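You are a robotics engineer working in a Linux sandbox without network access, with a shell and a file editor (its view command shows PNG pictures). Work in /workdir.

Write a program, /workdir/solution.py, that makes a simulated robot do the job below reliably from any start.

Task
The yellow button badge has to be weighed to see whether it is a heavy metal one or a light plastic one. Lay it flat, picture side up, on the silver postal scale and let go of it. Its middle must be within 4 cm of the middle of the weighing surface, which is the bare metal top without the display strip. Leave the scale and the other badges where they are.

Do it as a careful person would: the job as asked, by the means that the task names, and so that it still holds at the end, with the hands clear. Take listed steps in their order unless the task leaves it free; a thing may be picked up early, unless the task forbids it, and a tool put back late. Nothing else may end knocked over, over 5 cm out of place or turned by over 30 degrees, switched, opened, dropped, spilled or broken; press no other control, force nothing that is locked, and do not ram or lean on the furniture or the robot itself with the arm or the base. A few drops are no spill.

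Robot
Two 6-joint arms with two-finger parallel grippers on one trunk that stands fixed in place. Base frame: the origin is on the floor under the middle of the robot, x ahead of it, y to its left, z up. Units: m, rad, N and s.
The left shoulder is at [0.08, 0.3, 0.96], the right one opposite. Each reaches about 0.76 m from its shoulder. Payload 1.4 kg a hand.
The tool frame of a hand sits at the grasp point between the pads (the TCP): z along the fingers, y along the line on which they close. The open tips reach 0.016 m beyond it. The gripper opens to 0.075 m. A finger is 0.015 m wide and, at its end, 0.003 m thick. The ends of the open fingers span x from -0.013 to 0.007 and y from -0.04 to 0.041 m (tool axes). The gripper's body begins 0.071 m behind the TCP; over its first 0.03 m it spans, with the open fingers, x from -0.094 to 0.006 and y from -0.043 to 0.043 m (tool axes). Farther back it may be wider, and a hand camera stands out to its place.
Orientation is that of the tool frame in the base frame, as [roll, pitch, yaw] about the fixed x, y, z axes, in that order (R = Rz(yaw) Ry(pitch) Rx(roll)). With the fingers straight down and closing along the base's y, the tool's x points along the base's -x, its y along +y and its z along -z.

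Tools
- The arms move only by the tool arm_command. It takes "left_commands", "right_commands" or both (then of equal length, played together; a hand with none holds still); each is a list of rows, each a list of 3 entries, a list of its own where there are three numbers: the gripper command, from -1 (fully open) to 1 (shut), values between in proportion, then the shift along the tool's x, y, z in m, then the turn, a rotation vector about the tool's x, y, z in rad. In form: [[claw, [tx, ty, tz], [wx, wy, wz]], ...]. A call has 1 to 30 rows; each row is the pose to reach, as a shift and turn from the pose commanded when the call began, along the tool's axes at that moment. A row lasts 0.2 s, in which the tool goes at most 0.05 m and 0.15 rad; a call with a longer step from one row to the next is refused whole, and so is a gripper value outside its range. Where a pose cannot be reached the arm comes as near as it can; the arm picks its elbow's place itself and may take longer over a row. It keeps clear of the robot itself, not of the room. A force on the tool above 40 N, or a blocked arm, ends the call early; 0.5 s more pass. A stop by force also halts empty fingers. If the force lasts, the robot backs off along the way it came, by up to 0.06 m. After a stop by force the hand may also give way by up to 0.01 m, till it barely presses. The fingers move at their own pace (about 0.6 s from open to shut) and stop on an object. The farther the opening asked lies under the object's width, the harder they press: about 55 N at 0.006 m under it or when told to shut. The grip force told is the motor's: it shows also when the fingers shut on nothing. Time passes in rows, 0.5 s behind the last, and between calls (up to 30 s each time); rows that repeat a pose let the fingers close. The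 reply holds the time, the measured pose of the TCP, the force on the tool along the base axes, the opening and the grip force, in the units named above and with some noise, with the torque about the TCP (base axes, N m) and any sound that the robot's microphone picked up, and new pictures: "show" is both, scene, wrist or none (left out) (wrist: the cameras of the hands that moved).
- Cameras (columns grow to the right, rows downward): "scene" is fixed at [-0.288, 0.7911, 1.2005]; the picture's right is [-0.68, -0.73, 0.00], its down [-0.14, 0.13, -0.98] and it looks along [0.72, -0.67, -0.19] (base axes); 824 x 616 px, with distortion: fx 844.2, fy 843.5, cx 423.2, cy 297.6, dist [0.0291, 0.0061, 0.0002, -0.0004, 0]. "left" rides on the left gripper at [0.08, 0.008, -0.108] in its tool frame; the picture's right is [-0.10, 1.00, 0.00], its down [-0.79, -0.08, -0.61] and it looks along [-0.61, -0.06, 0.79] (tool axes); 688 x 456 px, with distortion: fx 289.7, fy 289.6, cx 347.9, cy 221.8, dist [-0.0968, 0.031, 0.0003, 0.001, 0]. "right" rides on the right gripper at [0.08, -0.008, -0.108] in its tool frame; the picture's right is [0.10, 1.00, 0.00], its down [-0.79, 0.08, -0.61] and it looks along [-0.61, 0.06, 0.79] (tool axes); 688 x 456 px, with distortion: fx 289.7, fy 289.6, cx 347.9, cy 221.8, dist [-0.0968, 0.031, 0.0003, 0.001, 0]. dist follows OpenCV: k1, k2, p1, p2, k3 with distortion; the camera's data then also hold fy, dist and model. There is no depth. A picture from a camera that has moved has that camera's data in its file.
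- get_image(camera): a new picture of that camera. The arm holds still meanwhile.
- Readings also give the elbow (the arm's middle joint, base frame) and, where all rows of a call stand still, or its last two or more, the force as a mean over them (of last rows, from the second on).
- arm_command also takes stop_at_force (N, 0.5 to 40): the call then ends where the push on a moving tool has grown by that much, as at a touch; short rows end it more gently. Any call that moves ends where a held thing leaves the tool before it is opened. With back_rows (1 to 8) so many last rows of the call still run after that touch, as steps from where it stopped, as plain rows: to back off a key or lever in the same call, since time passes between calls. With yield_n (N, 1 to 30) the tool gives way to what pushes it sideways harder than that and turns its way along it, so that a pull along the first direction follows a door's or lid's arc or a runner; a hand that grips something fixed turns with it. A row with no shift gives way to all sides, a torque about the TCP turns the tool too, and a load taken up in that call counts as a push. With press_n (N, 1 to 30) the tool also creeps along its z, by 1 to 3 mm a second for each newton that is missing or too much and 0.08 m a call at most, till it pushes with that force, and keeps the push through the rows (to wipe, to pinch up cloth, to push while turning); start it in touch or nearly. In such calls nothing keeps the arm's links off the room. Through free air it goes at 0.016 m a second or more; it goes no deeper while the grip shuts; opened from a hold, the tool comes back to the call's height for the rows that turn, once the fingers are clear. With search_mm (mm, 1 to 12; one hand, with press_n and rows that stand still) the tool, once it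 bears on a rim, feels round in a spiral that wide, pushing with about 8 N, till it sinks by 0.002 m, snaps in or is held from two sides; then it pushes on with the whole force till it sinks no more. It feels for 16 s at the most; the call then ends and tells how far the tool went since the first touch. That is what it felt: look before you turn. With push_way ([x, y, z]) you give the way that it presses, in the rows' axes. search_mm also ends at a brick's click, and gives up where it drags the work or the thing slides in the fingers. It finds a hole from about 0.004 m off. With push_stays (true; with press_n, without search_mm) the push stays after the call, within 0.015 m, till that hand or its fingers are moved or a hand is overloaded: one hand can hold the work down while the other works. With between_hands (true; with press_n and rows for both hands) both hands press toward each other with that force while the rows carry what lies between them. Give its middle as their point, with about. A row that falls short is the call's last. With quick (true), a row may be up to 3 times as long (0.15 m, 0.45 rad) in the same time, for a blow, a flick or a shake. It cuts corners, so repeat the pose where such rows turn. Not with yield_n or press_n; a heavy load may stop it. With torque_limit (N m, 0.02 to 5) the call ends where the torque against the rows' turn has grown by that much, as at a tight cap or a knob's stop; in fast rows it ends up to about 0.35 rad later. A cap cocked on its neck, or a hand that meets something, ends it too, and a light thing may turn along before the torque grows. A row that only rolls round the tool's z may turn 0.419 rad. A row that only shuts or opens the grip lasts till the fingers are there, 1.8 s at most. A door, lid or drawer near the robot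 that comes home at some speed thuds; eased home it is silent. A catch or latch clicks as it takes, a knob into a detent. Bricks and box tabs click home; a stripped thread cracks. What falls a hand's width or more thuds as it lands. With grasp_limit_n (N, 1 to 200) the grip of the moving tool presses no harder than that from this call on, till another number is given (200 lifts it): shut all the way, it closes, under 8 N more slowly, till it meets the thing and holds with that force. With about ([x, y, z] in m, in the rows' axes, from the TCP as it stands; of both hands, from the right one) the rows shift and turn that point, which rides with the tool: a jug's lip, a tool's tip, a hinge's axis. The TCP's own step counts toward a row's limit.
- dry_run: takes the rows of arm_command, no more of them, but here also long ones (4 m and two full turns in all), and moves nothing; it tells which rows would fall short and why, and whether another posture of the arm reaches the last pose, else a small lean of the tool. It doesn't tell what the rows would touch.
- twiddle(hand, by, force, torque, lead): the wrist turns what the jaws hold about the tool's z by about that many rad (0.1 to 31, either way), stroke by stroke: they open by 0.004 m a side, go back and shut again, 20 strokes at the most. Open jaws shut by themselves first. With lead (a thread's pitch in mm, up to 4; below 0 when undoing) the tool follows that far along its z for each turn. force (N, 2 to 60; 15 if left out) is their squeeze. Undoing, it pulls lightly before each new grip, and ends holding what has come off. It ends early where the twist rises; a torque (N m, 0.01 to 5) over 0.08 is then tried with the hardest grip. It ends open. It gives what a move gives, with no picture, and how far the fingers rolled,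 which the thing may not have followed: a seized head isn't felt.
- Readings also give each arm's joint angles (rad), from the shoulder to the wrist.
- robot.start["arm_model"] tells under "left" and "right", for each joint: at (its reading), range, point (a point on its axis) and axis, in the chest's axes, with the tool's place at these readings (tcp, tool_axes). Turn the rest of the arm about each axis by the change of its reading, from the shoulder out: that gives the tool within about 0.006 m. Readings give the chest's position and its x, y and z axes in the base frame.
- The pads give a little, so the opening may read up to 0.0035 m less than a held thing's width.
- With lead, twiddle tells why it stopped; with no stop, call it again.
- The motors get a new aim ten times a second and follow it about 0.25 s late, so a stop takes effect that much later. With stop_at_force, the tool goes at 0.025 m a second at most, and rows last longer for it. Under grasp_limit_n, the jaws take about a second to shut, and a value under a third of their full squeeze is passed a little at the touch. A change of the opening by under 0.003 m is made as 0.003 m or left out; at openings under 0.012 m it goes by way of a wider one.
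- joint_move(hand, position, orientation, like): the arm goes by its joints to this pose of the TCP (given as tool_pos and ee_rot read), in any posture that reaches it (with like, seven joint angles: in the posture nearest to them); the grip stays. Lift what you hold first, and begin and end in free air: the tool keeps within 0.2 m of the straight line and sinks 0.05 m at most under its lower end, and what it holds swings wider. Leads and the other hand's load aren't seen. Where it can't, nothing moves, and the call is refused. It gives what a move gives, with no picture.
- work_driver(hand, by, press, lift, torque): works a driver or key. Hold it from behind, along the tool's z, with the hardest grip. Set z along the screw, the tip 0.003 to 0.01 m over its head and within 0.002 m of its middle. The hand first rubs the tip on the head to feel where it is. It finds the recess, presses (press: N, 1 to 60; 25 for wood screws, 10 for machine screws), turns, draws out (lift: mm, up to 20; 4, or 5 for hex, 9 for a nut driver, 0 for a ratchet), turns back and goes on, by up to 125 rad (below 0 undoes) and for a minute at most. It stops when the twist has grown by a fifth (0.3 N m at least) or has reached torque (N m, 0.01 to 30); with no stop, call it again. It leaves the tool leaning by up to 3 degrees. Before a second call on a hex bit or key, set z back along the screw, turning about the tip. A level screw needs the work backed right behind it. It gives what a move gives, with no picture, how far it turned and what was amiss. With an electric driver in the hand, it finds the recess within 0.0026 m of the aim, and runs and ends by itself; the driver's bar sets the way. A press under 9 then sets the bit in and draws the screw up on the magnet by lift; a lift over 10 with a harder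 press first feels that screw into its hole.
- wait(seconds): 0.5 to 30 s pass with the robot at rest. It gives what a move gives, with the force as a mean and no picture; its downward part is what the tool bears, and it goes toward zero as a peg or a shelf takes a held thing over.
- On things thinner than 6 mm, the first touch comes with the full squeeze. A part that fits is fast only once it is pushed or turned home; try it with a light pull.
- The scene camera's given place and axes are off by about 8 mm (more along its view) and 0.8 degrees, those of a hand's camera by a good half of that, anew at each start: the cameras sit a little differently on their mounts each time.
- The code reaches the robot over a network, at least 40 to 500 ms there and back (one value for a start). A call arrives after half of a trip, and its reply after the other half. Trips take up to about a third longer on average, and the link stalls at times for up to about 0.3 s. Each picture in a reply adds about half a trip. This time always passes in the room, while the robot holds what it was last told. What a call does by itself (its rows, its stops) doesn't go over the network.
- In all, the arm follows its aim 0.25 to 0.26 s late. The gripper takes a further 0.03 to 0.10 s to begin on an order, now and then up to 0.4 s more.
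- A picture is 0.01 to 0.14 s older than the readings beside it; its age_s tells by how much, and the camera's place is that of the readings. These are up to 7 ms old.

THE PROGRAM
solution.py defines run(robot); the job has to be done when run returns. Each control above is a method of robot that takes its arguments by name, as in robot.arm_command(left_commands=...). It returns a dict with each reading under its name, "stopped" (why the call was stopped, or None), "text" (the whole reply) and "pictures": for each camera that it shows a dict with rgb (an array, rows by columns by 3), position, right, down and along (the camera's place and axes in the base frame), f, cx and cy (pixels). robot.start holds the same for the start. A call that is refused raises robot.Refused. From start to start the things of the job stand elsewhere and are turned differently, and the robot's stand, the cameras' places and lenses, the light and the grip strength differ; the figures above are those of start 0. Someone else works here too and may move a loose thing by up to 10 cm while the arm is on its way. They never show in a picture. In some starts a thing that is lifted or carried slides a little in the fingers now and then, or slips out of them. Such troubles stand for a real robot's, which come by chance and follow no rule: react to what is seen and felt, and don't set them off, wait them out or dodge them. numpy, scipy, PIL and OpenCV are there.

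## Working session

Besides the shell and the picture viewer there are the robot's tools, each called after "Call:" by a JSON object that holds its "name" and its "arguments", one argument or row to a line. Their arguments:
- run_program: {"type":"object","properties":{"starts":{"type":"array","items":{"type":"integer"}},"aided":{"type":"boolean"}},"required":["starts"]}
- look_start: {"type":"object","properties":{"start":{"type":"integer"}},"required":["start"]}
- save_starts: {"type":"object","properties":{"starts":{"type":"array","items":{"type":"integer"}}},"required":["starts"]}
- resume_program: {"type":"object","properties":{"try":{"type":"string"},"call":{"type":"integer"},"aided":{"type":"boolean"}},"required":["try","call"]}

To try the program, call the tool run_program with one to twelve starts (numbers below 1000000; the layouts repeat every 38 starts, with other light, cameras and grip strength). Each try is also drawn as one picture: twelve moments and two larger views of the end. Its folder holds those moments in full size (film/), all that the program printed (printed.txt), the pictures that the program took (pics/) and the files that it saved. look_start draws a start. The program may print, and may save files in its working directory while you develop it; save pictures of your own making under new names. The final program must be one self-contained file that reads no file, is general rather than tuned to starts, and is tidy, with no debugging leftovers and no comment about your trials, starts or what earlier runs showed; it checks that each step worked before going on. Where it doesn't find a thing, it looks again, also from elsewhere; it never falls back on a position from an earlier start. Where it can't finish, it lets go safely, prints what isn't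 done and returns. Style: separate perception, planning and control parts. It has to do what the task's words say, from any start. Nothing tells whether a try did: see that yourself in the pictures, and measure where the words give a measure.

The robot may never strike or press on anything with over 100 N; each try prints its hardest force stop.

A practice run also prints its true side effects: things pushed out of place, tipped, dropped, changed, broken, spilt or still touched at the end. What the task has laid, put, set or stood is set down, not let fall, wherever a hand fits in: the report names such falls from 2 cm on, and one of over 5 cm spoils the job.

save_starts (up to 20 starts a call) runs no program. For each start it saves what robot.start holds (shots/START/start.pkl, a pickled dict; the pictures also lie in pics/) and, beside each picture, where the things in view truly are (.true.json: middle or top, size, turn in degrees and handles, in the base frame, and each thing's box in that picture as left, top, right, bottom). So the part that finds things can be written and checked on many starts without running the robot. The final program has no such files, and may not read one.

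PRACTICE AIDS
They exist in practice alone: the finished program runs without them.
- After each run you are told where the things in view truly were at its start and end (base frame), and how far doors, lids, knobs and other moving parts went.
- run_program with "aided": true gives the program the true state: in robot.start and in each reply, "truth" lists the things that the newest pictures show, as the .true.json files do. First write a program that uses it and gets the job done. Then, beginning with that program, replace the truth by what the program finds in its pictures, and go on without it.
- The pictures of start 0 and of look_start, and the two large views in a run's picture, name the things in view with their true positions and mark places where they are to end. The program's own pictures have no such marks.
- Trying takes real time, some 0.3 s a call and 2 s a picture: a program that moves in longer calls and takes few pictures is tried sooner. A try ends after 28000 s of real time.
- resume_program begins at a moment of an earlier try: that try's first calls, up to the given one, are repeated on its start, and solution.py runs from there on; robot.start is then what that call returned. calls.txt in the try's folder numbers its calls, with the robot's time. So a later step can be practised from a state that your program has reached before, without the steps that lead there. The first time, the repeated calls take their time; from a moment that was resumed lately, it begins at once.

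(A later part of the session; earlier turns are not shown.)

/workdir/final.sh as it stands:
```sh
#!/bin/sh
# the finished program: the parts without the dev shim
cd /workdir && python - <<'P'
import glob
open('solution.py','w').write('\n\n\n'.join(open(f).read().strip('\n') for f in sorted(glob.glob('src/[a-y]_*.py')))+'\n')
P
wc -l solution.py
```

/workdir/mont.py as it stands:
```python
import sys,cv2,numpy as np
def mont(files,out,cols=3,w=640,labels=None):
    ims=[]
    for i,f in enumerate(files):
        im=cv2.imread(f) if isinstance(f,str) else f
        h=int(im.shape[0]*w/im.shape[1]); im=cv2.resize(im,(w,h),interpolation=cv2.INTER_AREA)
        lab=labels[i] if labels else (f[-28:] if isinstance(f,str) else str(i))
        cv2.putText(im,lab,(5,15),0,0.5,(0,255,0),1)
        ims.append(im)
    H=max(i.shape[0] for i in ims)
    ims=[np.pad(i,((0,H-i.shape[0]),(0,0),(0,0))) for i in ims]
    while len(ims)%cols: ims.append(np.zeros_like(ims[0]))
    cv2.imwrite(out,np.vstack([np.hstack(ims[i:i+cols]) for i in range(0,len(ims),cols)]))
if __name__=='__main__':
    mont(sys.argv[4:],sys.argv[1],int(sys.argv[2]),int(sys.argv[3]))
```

View /workdir/tmp/a.png

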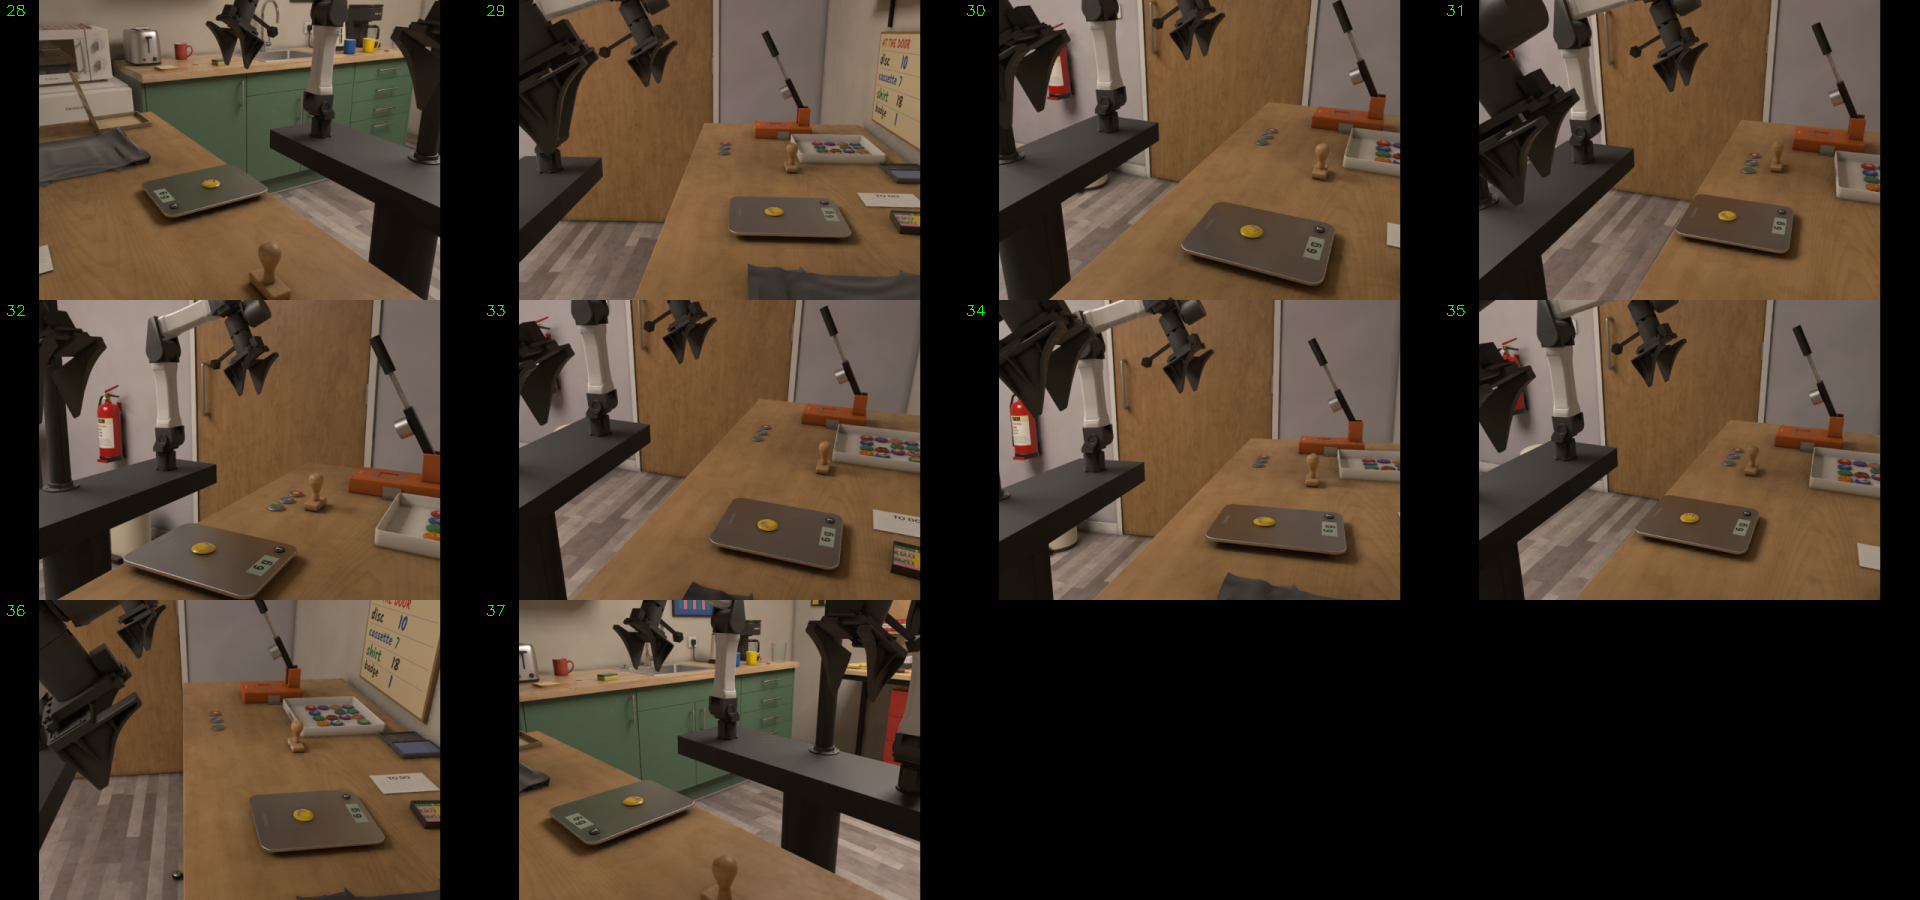

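Call:
{"name": "run_program", "arguments": {
  "starts": [66,67,68,69,70,71,72,73,74,75,108,146]
}}

```text
start 66: the program ran to its end; ended at 167 s after 94 calls; force stops 0; side effects: none; picture: runs/022_start66/film.png
truly, at the start (base frame, m): button badge middle [0.66, 0.081, 0.883], turned 2.0 degrees; postal scale pan top [0.552, -0.063, 0.898], turned 90.0 degrees; rubber stamp middle [0.62, 0.257, 0.919], turned -90.0 degrees; badge blank middle [0.55, 0.48, 0.883], turned 0.0 degrees; postal scale middle [0.57, -0.063, 0.889], turned 90.0 degrees; band shirt middle [0.771, -0.425, 0.885], its own corners [[0.653, -0.285, 0.882], [0.882, -0.284, 0.882], [0.723, -0.371, 0.883], [0.818, -0.371, 0.885]], 33% lying open; postal scale tare button middle [0.656, -0.008, 0.899], slid to -0.0 (shut 0.0, open 0.002); open disc mailer middle [0.59, -0.67, 0.888], turned -90.0 degrees
truly, at the end (base frame, m): button badge middle [0.553, -0.056, 0.901], turned -22.0 degrees; postal scale pan top [0.552, -0.063, 0.898], turned 90.0 degrees; badge blank middle [0.55, 0.37, 0.883], turned 100.0 degrees; badge blank middle [0.55, 0.425, 0.883], turned 50.0 degrees; rubber stamp middle [0.62, 0.257, 0.919], turned -90.0 degrees; badge blank middle [0.55, 0.48, 0.883], turned 0.0 degrees; postal scale middle [0.57, -0.063, 0.889], turned 90.0 degrees
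truly, parts that move: postal scale tare button slides from 0 (shut) to 2 (open) mm: -0 at the start, -0 to -0 on the way, -0 at the end
Looking again: the badge is not where it was.
Done: the badge lies on the scale.

start 67: the program ran to its end; ended at 208 s after 130 calls; force stops 0; side effects: none; picture: runs/022_start67/film.png
truly, at the start (base frame, m): button badge middle [0.654, 0.202, 0.883], turned -36.0 degrees; postal scale pan top [0.669, -0.05, 0.898], turned 90.0 degrees; badge blank middle [0.55, 0.42, 0.883], turned 100.0 degrees; badge blank middle [0.55, 0.475, 0.883], turned 50.0 degrees; badge blank middle [0.55, 0.53, 0.883], turned 0.0 degrees; rubber stamp middle [0.737, 0.27, 0.919], turned -90.0 degrees; open disc mailer middle [0.59, -0.62, 0.888], turned -90.0 degrees; band shirt middle [0.771, -0.375, 0.885], its own corners [[0.653, -0.235, 0.882], [0.882, -0.234, 0.882], [0.723, -0.321, 0.883], [0.818, -0.321, 0.885]], 33% lying open; postal scale middle [0.687, -0.05, 0.889], turned 90.0 degrees; open disc mailer flap middle [0.692, -0.62, 0.978], turned to 105.0 degrees (shut 0.0, open 115.0)
truly, at the end (base frame, m): button badge middle [0.665, -0.051, 0.901], turned -81.0 degrees; postal scale pan top [0.669, -0.05, 0.898], turned 90.0 degrees; badge blank middle [0.55, 0.42, 0.883], turned 100.0 degrees; badge blank middle [0.55, 0.475, 0.883], turned 50.0 degrees; badge blank middle [0.55, 0.53, 0.883], turned 0.0 degrees; rubber stamp middle [0.737, 0.27, 0.919], turned -90.0 degrees
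truly, parts that move: open disc mailer flap turns from 0 (shut) to 115 (open) degrees: 105 at the start, 105 to 105 on the way, 105 at the end; postal scale tare button slides from 0 (shut) to 2 (open) mm: -0 at the start, -0 to -0 on the way, -0 at the end
Done: the badge lies on the scale.

start 68: the program ran to its end; ended at 114 s after 78 calls; force stops 0; side effects: none; picture: runs/022_start68/film.png
truly, at the start (base frame, m): button badge middle [0.671, -0.008, 0.883], turned 158.0 degrees; postal scale pan top [0.66, -0.15, 0.898], turned 90.0 degrees; badge blank middle [0.55, 0.32, 0.883], turned 100.0 degrees; badge blank middle [0.55, 0.375, 0.883], turned 50.0 degrees; badge blank middle [0.55, 0.43, 0.883], turned 0.0 degrees; postal scale middle [0.678, -0.15, 0.889], turned 90.0 degrees; rubber stamp middle [0.728, 0.17, 0.919], turned -90.0 degrees; band shirt middle [0.771, -0.475, 0.885], its own corners [[0.653, -0.335, 0.882], [0.882, -0.334, 0.882], [0.723, -0.421, 0.883], [0.818, -0.421, 0.885]], 33% lying open; postal scale tare button middle [0.764, -0.095, 0.899], slid to -0.0 (shut 0.0, open 0.002)
truly, at the end (base frame, m): button badge middle [0.659, -0.149, 0.901], turned 150.0 degrees; postal scale pan top [0.66, -0.15, 0.898], turned 90.0 degrees; badge blank middle [0.55, 0.32, 0.883], turned 100.0 degrees; badge blank middle [0.55, 0.375, 0.883], turned 50.0 degrees; badge blank middle [0.55, 0.43, 0.883], turned 0.0 degrees; postal scale middle [0.678, -0.15, 0.889], turned 90.0 degrees; rubber stamp middle [0.728, 0.17, 0.919], turned -90.0 degrees
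truly, parts that move: postal scale tare button slides from 0 (shut) to 2 (open) mm: -0 at the start, -0 to -0 on the way, -0 at the end
Done: the badge lies on the scale.

start 69: the program ran to its end; ended at 116 s after 67 calls; force stops 0; side effects: none; picture: runs/022_start69/film.png
truly, at the start (base frame, m): button badge middle [0.551, 0.246, 0.883], turned -3.0 degrees; postal scale pan top [0.552, 0.042, 0.898], turned 90.0 degrees; badge blank middle [0.55, 0.32, 0.883], turned 100.0 degrees; badge blank middle [0.55, 0.375, 0.883], turned 50.0 degrees; badge blank middle [0.55, 0.43, 0.883], turned 0.0 degrees; rubber stamp middle [0.62, 0.362, 0.919], turned -90.0 degrees; postal scale middle [0.57, 0.042, 0.889], turned 90.0 degrees; postal scale tare button middle [0.656, 0.097, 0.899], slid to -0.0 (shut 0.0, open 0.002); band shirt middle [0.771, -0.475, 0.885], its own corners [[0.653, -0.335, 0.882], [0.882, -0.334, 0.882], [0.723, -0.421, 0.883], [0.818, -0.421, 0.885]], 33% lying open
truly, at the end (base frame, m): button badge middle [0.554, 0.044, 0.901], turned -23.0 degrees; postal scale pan top [0.552, 0.042, 0.898], turned 90.0 degrees; badge blank middle [0.55, 0.32, 0.883], turned 100.0 degrees; badge blank middle [0.55, 0.375, 0.883], turned 50.0 degrees; badge blank middle [0.55, 0.43, 0.883], turned 0.0 degrees; rubber stamp middle [0.62, 0.362, 0.919], turned -90.0 degrees; postal scale middle [0.57, 0.042, 0.889], turned 90.0 degrees; postal scale tare button middle [0.656, 0.097, 0.899], slid to -0.0 (shut 0.0, open 0.002)
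truly, parts that move: postal scale tare button slides from 0 (shut) to 2 (open) mm: -0 at the start, -0 to -0 on the way, -0 at the end; badge press lever turns from -62 (shut) to 0 (open) degrees: -62 at the start, -62 to -62 on the way, -62 at the end
Done: the badge lies on the scale.

start 70: the program ran to its end; ended at 195 s after 102 calls; force stops 0; side effects: none; picture: runs/022_start70/film.png
truly, at the start (base frame, m): button badge middle [0.667, 0.012, 0.883], turned 158.0 degrees; postal scale pan top [0.552, -0.203, 0.898], turned 90.0 degrees; badge blank middle [0.55, 0.18, 0.883], turned 0.0 degrees; postal scale middle [0.57, -0.203, 0.889], turned 90.0 degrees; badge blank middle [0.55, 0.125, 0.883], turned 50.0 degrees; badge blank middle [0.55, 0.07, 0.883], turned 100.0 degrees; rubber stamp middle [0.62, 0.117, 0.919], turned -90.0 degrees; postal scale tare button middle [0.656, -0.148, 0.899], slid to -0.0 (shut 0.0, open 0.002); badge press lever middle [0.756, 0.32, 1.081], turned to -62.0 degrees (shut -62.0, open 0.0)
truly, at the end (base frame, m): button badge middle [0.558, -0.204, 0.901], turned 145.0 degrees; postal scale pan top [0.552, -0.203, 0.898], turned 90.0 degrees; postal scale middle [0.57, -0.203, 0.889], turned 90.0 degrees; badge blank middle [0.55, 0.18, 0.883], turned 0.0 degrees; badge blank middle [0.55, 0.125, 0.883], turned 50.0 degrees; badge blank middle [0.55, 0.07, 0.883], turned 100.0 degrees; rubber stamp middle [0.62, 0.117, 0.919], turned -90.0 degrees; postal scale tare button middle [0.656, -0.148, 0.899], slid to -0.0 (shut 0.0, open 0.002); badge press lever middle [0.756, 0.32, 1.081], turned to -62.0 degrees (shut -62.0, open 0.0)
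truly, parts that move: postal scale tare button slides from 0 (shut) to 2 (open) mm: -0 at the start, -0 to -0 on the way, -0 at the end; badge press lever turns from -62 (shut) to 0 (open) degrees: -62 at the start, -62 to -62 on the way, -62 at the end
Looking again: the badge is not where it was.
Done: the badge lies on the scale.

start 71: the program ran to its end; ended at 193 s after 122 calls; force stops 0; side effects: none; picture: runs/022_start71/film.png
truly, at the start (base frame, m): button badge middle [0.67, 0.173, 0.883], turned 18.0 degrees; postal scale pan top [0.685, -0.1, 0.898], turned 90.0 degrees; badge blank middle [0.55, 0.37, 0.883], turned 100.0 degrees; badge blank middle [0.55, 0.425, 0.883], turned 50.0 degrees; badge blank middle [0.55, 0.48, 0.883], turned 0.0 degrees; postal scale middle [0.703, -0.1, 0.889], turned 90.0 degrees; rubber stamp middle [0.753, 0.22, 0.919], turned -90.0 degrees; band shirt middle [0.771, -0.425, 0.885], its own corners [[0.653, -0.285, 0.882], [0.882, -0.284, 0.882], [0.723, -0.371, 0.883], [0.818, -0.371, 0.885]], 33% lying open; open disc mailer middle [0.59, -0.67, 0.888], turned -90.0 degrees
truly, at the end (base frame, m): button badge middle [0.682, -0.103, 0.901], turned -20.0 degrees; postal scale pan top [0.685, -0.1, 0.898], turned 90.0 degrees; badge blank middle [0.55, 0.37, 0.883], turned 100.0 degrees; badge blank middle [0.55, 0.425, 0.883], turned 50.0 degrees; badge blank middle [0.55, 0.48, 0.883], turned 0.0 degrees
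truly, parts that move: postal scale tare button slides from 0 (shut) to 2 (open) mm: -0 at the start, -0 to -0 on the way, -0 at the end
Done: the badge lies on the scale.

start 72: the program ran to its end; ended at 119 s after 74 calls; force stops 0; side effects: none; picture: runs/022_start72/film.png
truly, at the start (base frame, m): button badge middle [0.587, 0.102, 0.883], turned -52.0 degrees; postal scale pan top [0.636, -0.1, 0.898], turned 90.0 degrees; badge blank middle [0.55, 0.37, 0.883], turned 100.0 degrees; badge blank middle [0.55, 0.425, 0.883], turned 50.0 degrees; badge blank middle [0.55, 0.48, 0.883], turned 0.0 degrees; rubber stamp middle [0.704, 0.22, 0.919], turned -90.0 degrees; postal scale middle [0.654, -0.1, 0.889], turned 90.0 degrees; band shirt middle [0.771, -0.425, 0.885], its own corners [[0.653, -0.285, 0.882], [0.882, -0.284, 0.882], [0.723, -0.371, 0.883], [0.818, -0.371, 0.885]], 33% lying open; open disc mailer middle [0.59, -0.67, 0.888], turned -90.0 degrees; postal scale tare button middle [0.74, -0.045, 0.899], slid to -0.0 (shut 0.0, open 0.002)
truly, at the end (base frame, m): button badge middle [0.636, -0.103, 0.901], turned -71.0 degrees; postal scale pan top [0.636, -0.1, 0.898], turned 90.0 degrees; badge blank middle [0.55, 0.37, 0.883], turned 100.0 degrees; badge blank middle [0.55, 0.425, 0.883], turned 50.0 degrees; badge blank middle [0.55, 0.48, 0.883], turned 0.0 degrees; rubber stamp middle [0.704, 0.22, 0.919], turned -90.0 degrees; postal scale middle [0.654, -0.1, 0.889], turned 90.0 degrees
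truly, parts that move: postal scale tare button slides from 0 (shut) to 2 (open) mm: -0 at the start, -0 to -0 on the way, -0 at the end
Done: the badge lies on the scale.

start 73: the program ran to its end; ended at 115 s after 76 calls; force stops 0; side effects: none; picture: runs/022_start73/film.png
truly, at the start (base frame, m): button badge middle [0.677, 0.203, 0.883], turned -177.0 degrees; postal scale pan top [0.552, 0.011, 0.898], turned 90.0 degrees; badge blank middle [0.55, 0.37, 0.883], turned 100.0 degrees; badge blank middle [0.55, 0.425, 0.883], turned 50.0 degrees; rubber stamp middle [0.62, 0.331, 0.919], turned -90.0 degrees; badge blank middle [0.55, 0.48, 0.883], turned 0.0 degrees; postal scale middle [0.57, 0.011, 0.889], turned 90.0 degrees; postal scale tare button middle [0.656, 0.066, 0.899], slid to -0.0 (shut 0.0, open 0.002); band shirt middle [0.771, -0.425, 0.885], its own corners [[0.653, -0.285, 0.882], [0.882, -0.284, 0.882], [0.723, -0.371, 0.883], [0.818, -0.371, 0.885]], 33% lying open; open disc mailer middle [0.59, -0.67, 0.888], turned -90.0 degrees
truly, at the end (base frame, m): button badge middle [0.553, 0.008, 0.901], turned 162.0 degrees; postal scale pan top [0.552, 0.011, 0.898], turned 90.0 degrees; badge blank middle [0.55, 0.37, 0.883], turned 100.0 degrees; badge blank middle [0.55, 0.425, 0.883], turned 50.0 degrees; rubber stamp middle [0.62, 0.331, 0.919], turned -90.0 degrees; badge blank middle [0.55, 0.48, 0.883], turned 0.0 degrees; postal scale middle [0.57, 0.011, 0.889], turned 90.0 degrees; postal scale tare button middle [0.656, 0.066, 0.899], slid to -0.0 (shut 0.0, open 0.002)
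truly, parts that move: postal scale tare button slides from 0 (shut) to 2 (open) mm: -0 at the start, -0 to -0 on the way, -0 at the end
Done: the badge lies on the scale.

start 74: the program ran to its end; ended at 234 s after 147 calls; force stops 0; side effects: none; picture: runs/022_start74/film.png
truly, at the start (base frame, m): button badge middle [0.645, -0.02, 0.883], turned -93.0 degrees; postal scale pan top [0.671, -0.15, 0.898], turned 90.0 degrees; badge blank middle [0.55, 0.32, 0.883], turned 100.0 degrees; badge blank middle [0.55, 0.375, 0.883], turned 50.0 degrees; badge blank middle [0.55, 0.43, 0.883], turned 0.0 degrees; postal scale middle [0.689, -0.15, 0.889], turned 90.0 degrees; rubber stamp middle [0.739, 0.17, 0.919], turned -90.0 degrees; band shirt middle [0.771, -0.475, 0.885], its own corners [[0.653, -0.335, 0.882], [0.882, -0.334, 0.882], [0.723, -0.421, 0.883], [0.818, -0.421, 0.885]], 33% lying open; postal scale tare button middle [0.775, -0.095, 0.899], slid to -0.0 (shut 0.0, open 0.002)
truly, at the end (base frame, m): button badge middle [0.671, -0.15, 0.901], turned -131.0 degrees; postal scale pan top [0.671, -0.15, 0.898], turned 90.0 degrees; badge blank middle [0.55, 0.32, 0.883], turned 100.0 degrees; badge blank middle [0.55, 0.375, 0.883], turned 50.0 degrees; badge blank middle [0.55, 0.43, 0.883], turned 0.0 degrees; postal scale middle [0.689, -0.15, 0.889], turned 90.0 degrees
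truly, parts that move: postal scale tare button slides from 0 (shut) to 2 (open) mm: -0 at the start, -0 to -0 on the way, -0 at the end; badge press lever turns from -62 (shut) to 0 (open) degrees: -62 at the start, -62 to -62 on the way, -62 at the end
Looking again: the badge is not where it was.
Done: the badge lies on the scale.

start 75: the program ran to its end; ended at 175 s after 94 calls; force stops 0; side effects: none; picture: runs/022_start75/film.png
truly, at the start (base frame, m): button badge middle [0.638, 0.151, 0.883], turned -62.0 degrees; postal scale pan top [0.602, -0.004, 0.898], turned 90.0 degrees; badge blank middle [0.6, 0.42, 0.883], turned 100.0 degrees; badge blank middle [0.6, 0.475, 0.883], turned 50.0 degrees; rubber stamp middle [0.67, 0.316, 0.919], turned -90.0 degrees; badge blank middle [0.6, 0.53, 0.883], turned 0.0 degrees; postal scale middle [0.62, -0.004, 0.889], turned 90.0 degrees; postal scale tare button middle [0.706, 0.051, 0.899], slid to -0.0 (shut 0.0, open 0.002); open disc mailer middle [0.64, -0.62, 0.888], turned -90.0 degrees; band shirt middle [0.821, -0.375, 0.885], its own corners [[0.703, -0.235, 0.882], [0.932, -0.234, 0.882], [0.773, -0.321, 0.883], [0.868, -0.321, 0.885]], 33% lying open
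truly, at the end (base frame, m): button badge middle [0.598, -0.002, 0.901], turned -75.0 degrees; postal scale pan top [0.602, -0.004, 0.898], turned 90.0 degrees; badge blank middle [0.6, 0.42, 0.883], turned 100.0 degrees; rubber stamp middle [0.67, 0.316, 0.919], turned -90.0 degrees; badge blank middle [0.6, 0.475, 0.883], turned 50.0 degrees; badge blank middle [0.6, 0.53, 0.883], turned 0.0 degrees
truly, parts that move: postal scale tare button slides from 0 (shut) to 2 (open) mm: -0 at the start, -0 to -0 on the way, -0 at the end
Looking again: the badge is not where it was.
Done: the badge lies on the scale.

start 108: the program ran to its end; ended at 184 s after 117 calls; force stops 0; side effects: none; picture: runs/022_start108/film.png
truly, at the start (base frame, m): button badge middle [0.667, 0.012, 0.883], turned 158.0 degrees; postal scale pan top [0.552, -0.203, 0.898], turned 90.0 degrees; badge blank middle [0.55, 0.18, 0.883], turned 0.0 degrees; postal scale middle [0.57, -0.203, 0.889], turned 90.0 degrees; badge blank middle [0.55, 0.125, 0.883], turned 50.0 degrees; badge blank middle [0.55, 0.07, 0.883], turned 100.0 degrees; rubber stamp middle [0.62, 0.117, 0.919], turned -90.0 degrees; postal scale tare button middle [0.656, -0.148, 0.899], slid to -0.0 (shut 0.0, open 0.002); badge press lever middle [0.756, 0.32, 1.081], turned to -62.0 degrees (shut -62.0, open 0.0)
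truly, at the end (base frame, m): button badge middle [0.556, -0.204, 0.901], turned 166.0 degrees; postal scale pan top [0.552, -0.203, 0.898], turned 90.0 degrees; postal scale middle [0.57, -0.203, 0.889], turned 90.0 degrees; badge blank middle [0.55, 0.18, 0.883], turned 0.0 degrees; badge blank middle [0.55, 0.125, 0.883], turned 50.0 degrees; badge blank middle [0.55, 0.07, 0.883], turned 100.0 degrees; rubber stamp middle [0.62, 0.117, 0.919], turned -90.0 degrees; postal scale tare button middle [0.656, -0.148, 0.899], slid to -0.0 (shut 0.0, open 0.002); badge press lever middle [0.756, 0.32, 1.081], turned to -62.0 degrees (shut -62.0, open 0.0)
truly, parts that move: postal scale tare button slides from 0 (shut) to 2 (open) mm: -0 at the start, -0 to -0 on the way, -0 at the end; badge press lever turns from -62 (shut) to 0 (open) degrees: -62 at the start, -62 to -62 on the way, -62 at the end
Looking again: stopped in row 4 (right hand): the held thing left the tool; the commanded pose is now the measured one.
Done: the badge lies on the scale.

start 146: the program ran to its end; ended at 121 s after 82 calls; force stops 0; side effects: none; picture: runs/022_start146/film.png
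truly, at the start (base frame, m): button badge middle [0.667, 0.012, 0.883], turned 158.0 degrees; postal scale pan top [0.552, -0.203, 0.898], turned 90.0 degrees; badge blank middle [0.55, 0.18, 0.883], turned 0.0 degrees; postal scale middle [0.57, -0.203, 0.889], turned 90.0 degrees; badge blank middle [0.55, 0.125, 0.883], turned 50.0 degrees; badge blank middle [0.55, 0.07, 0.883], turned 100.0 degrees; rubber stamp middle [0.62, 0.117, 0.919], turned -90.0 degrees; postal scale tare button middle [0.656, -0.148, 0.899], slid to -0.0 (shut 0.0, open 0.002); badge press lever middle [0.756, 0.32, 1.081], turned to -62.0 degrees (shut -62.0, open 0.0)
truly, at the end (base frame, m): button badge middle [0.551, -0.203, 0.901], turned 143.0 degrees; postal scale pan top [0.552, -0.203, 0.898], turned 90.0 degrees; postal scale middle [0.57, -0.203, 0.889], turned 90.0 degrees; badge blank middle [0.55, 0.18, 0.883], turned 0.0 degrees; badge blank middle [0.55, 0.125, 0.883], turned 50.0 degrees; badge blank middle [0.55, 0.07, 0.883], turned 100.0 degrees; rubber stamp middle [0.62, 0.117, 0.919], turned -90.0 degrees; postal scale tare button middle [0.656, -0.148, 0.899], slid to -0.0 (shut 0.0, open 0.002); badge press lever middle [0.756, 0.32, 1.081], turned to -62.0 degrees (shut -62.0, open 0.0)
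truly, parts that move: postal scale tare button slides from 0 (shut) to 2 (open) mm: -0 at the start, -0 to -0 on the way, -0 at the end; badge press lever turns from -62 (shut) to 0 (open) degrees: -62 at the start, -62 to -62 on the way, -62 at the end
Done: the badge lies on the scale.
```

```bash
cd /workdir && python3 - <<'EOF'
import cv2,glob,numpy as np
from mont import mont
ims=[];lab=[]
for d in sorted(glob.glob('runs/022_start*'))+sorted(glob.glob('runs/020_start*')):
    im=cv2.imread(sorted(glob.glob(d+'/film/*.png'))[-1])
    ims.append((255*(im[:,50:590]/255.)**.8).astype(np.uint8)); lab.append(d.split('start')[1])
mont(ims,'tmp/a.png',5,390,labels=lab)
EOF
cat runs/02[012]_start*/printed.txt | cut -c1-90 | sort | uniq -c; cmp solution.py runs/022_start66/solution.py && echo same
```

```text
     28 Done: the badge lies on the scale.
      1 Looking again: stopped in row 4 (right hand): the held thing left the tool; the commanded 
     10 Looking again: the badge is not where it was.
same
```

View /workdir/tmp/a.png

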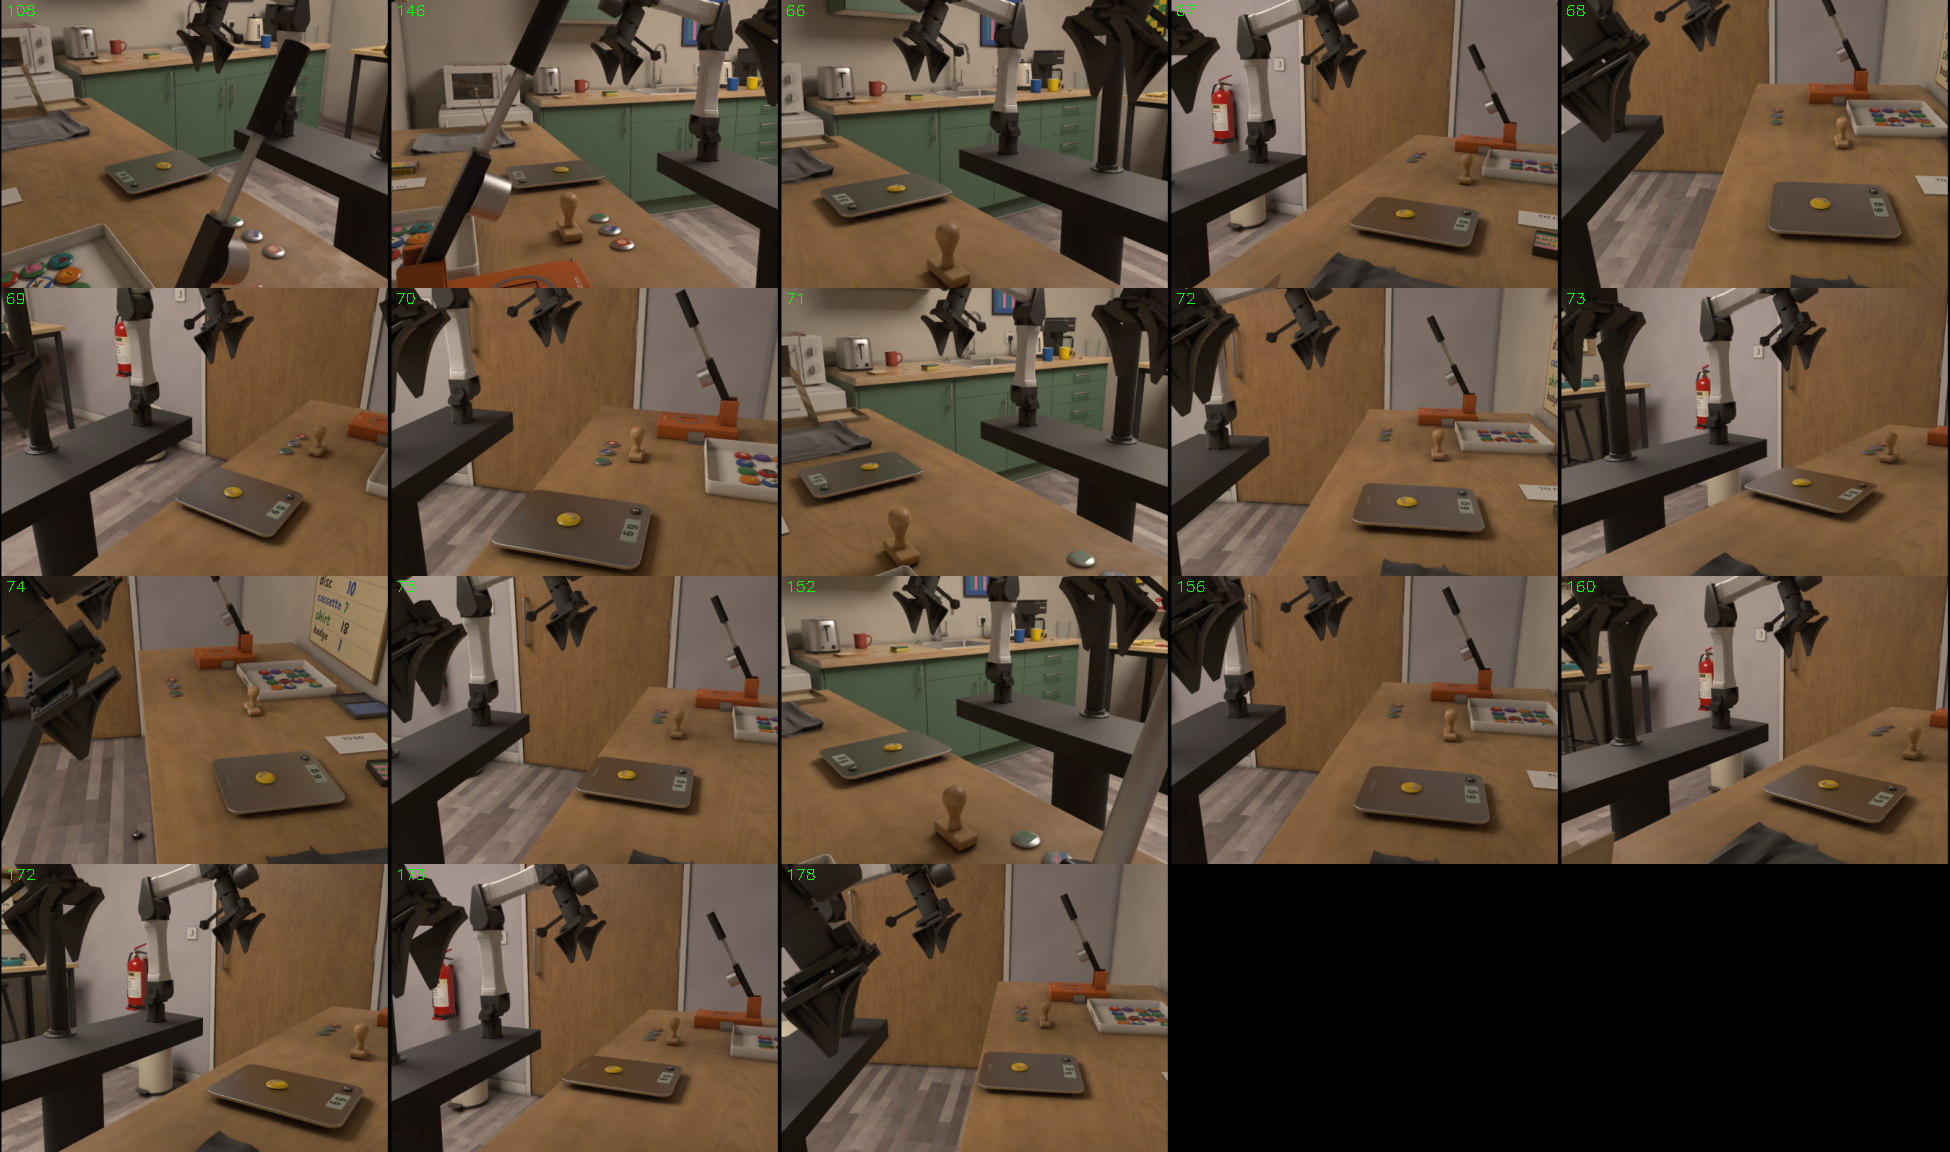

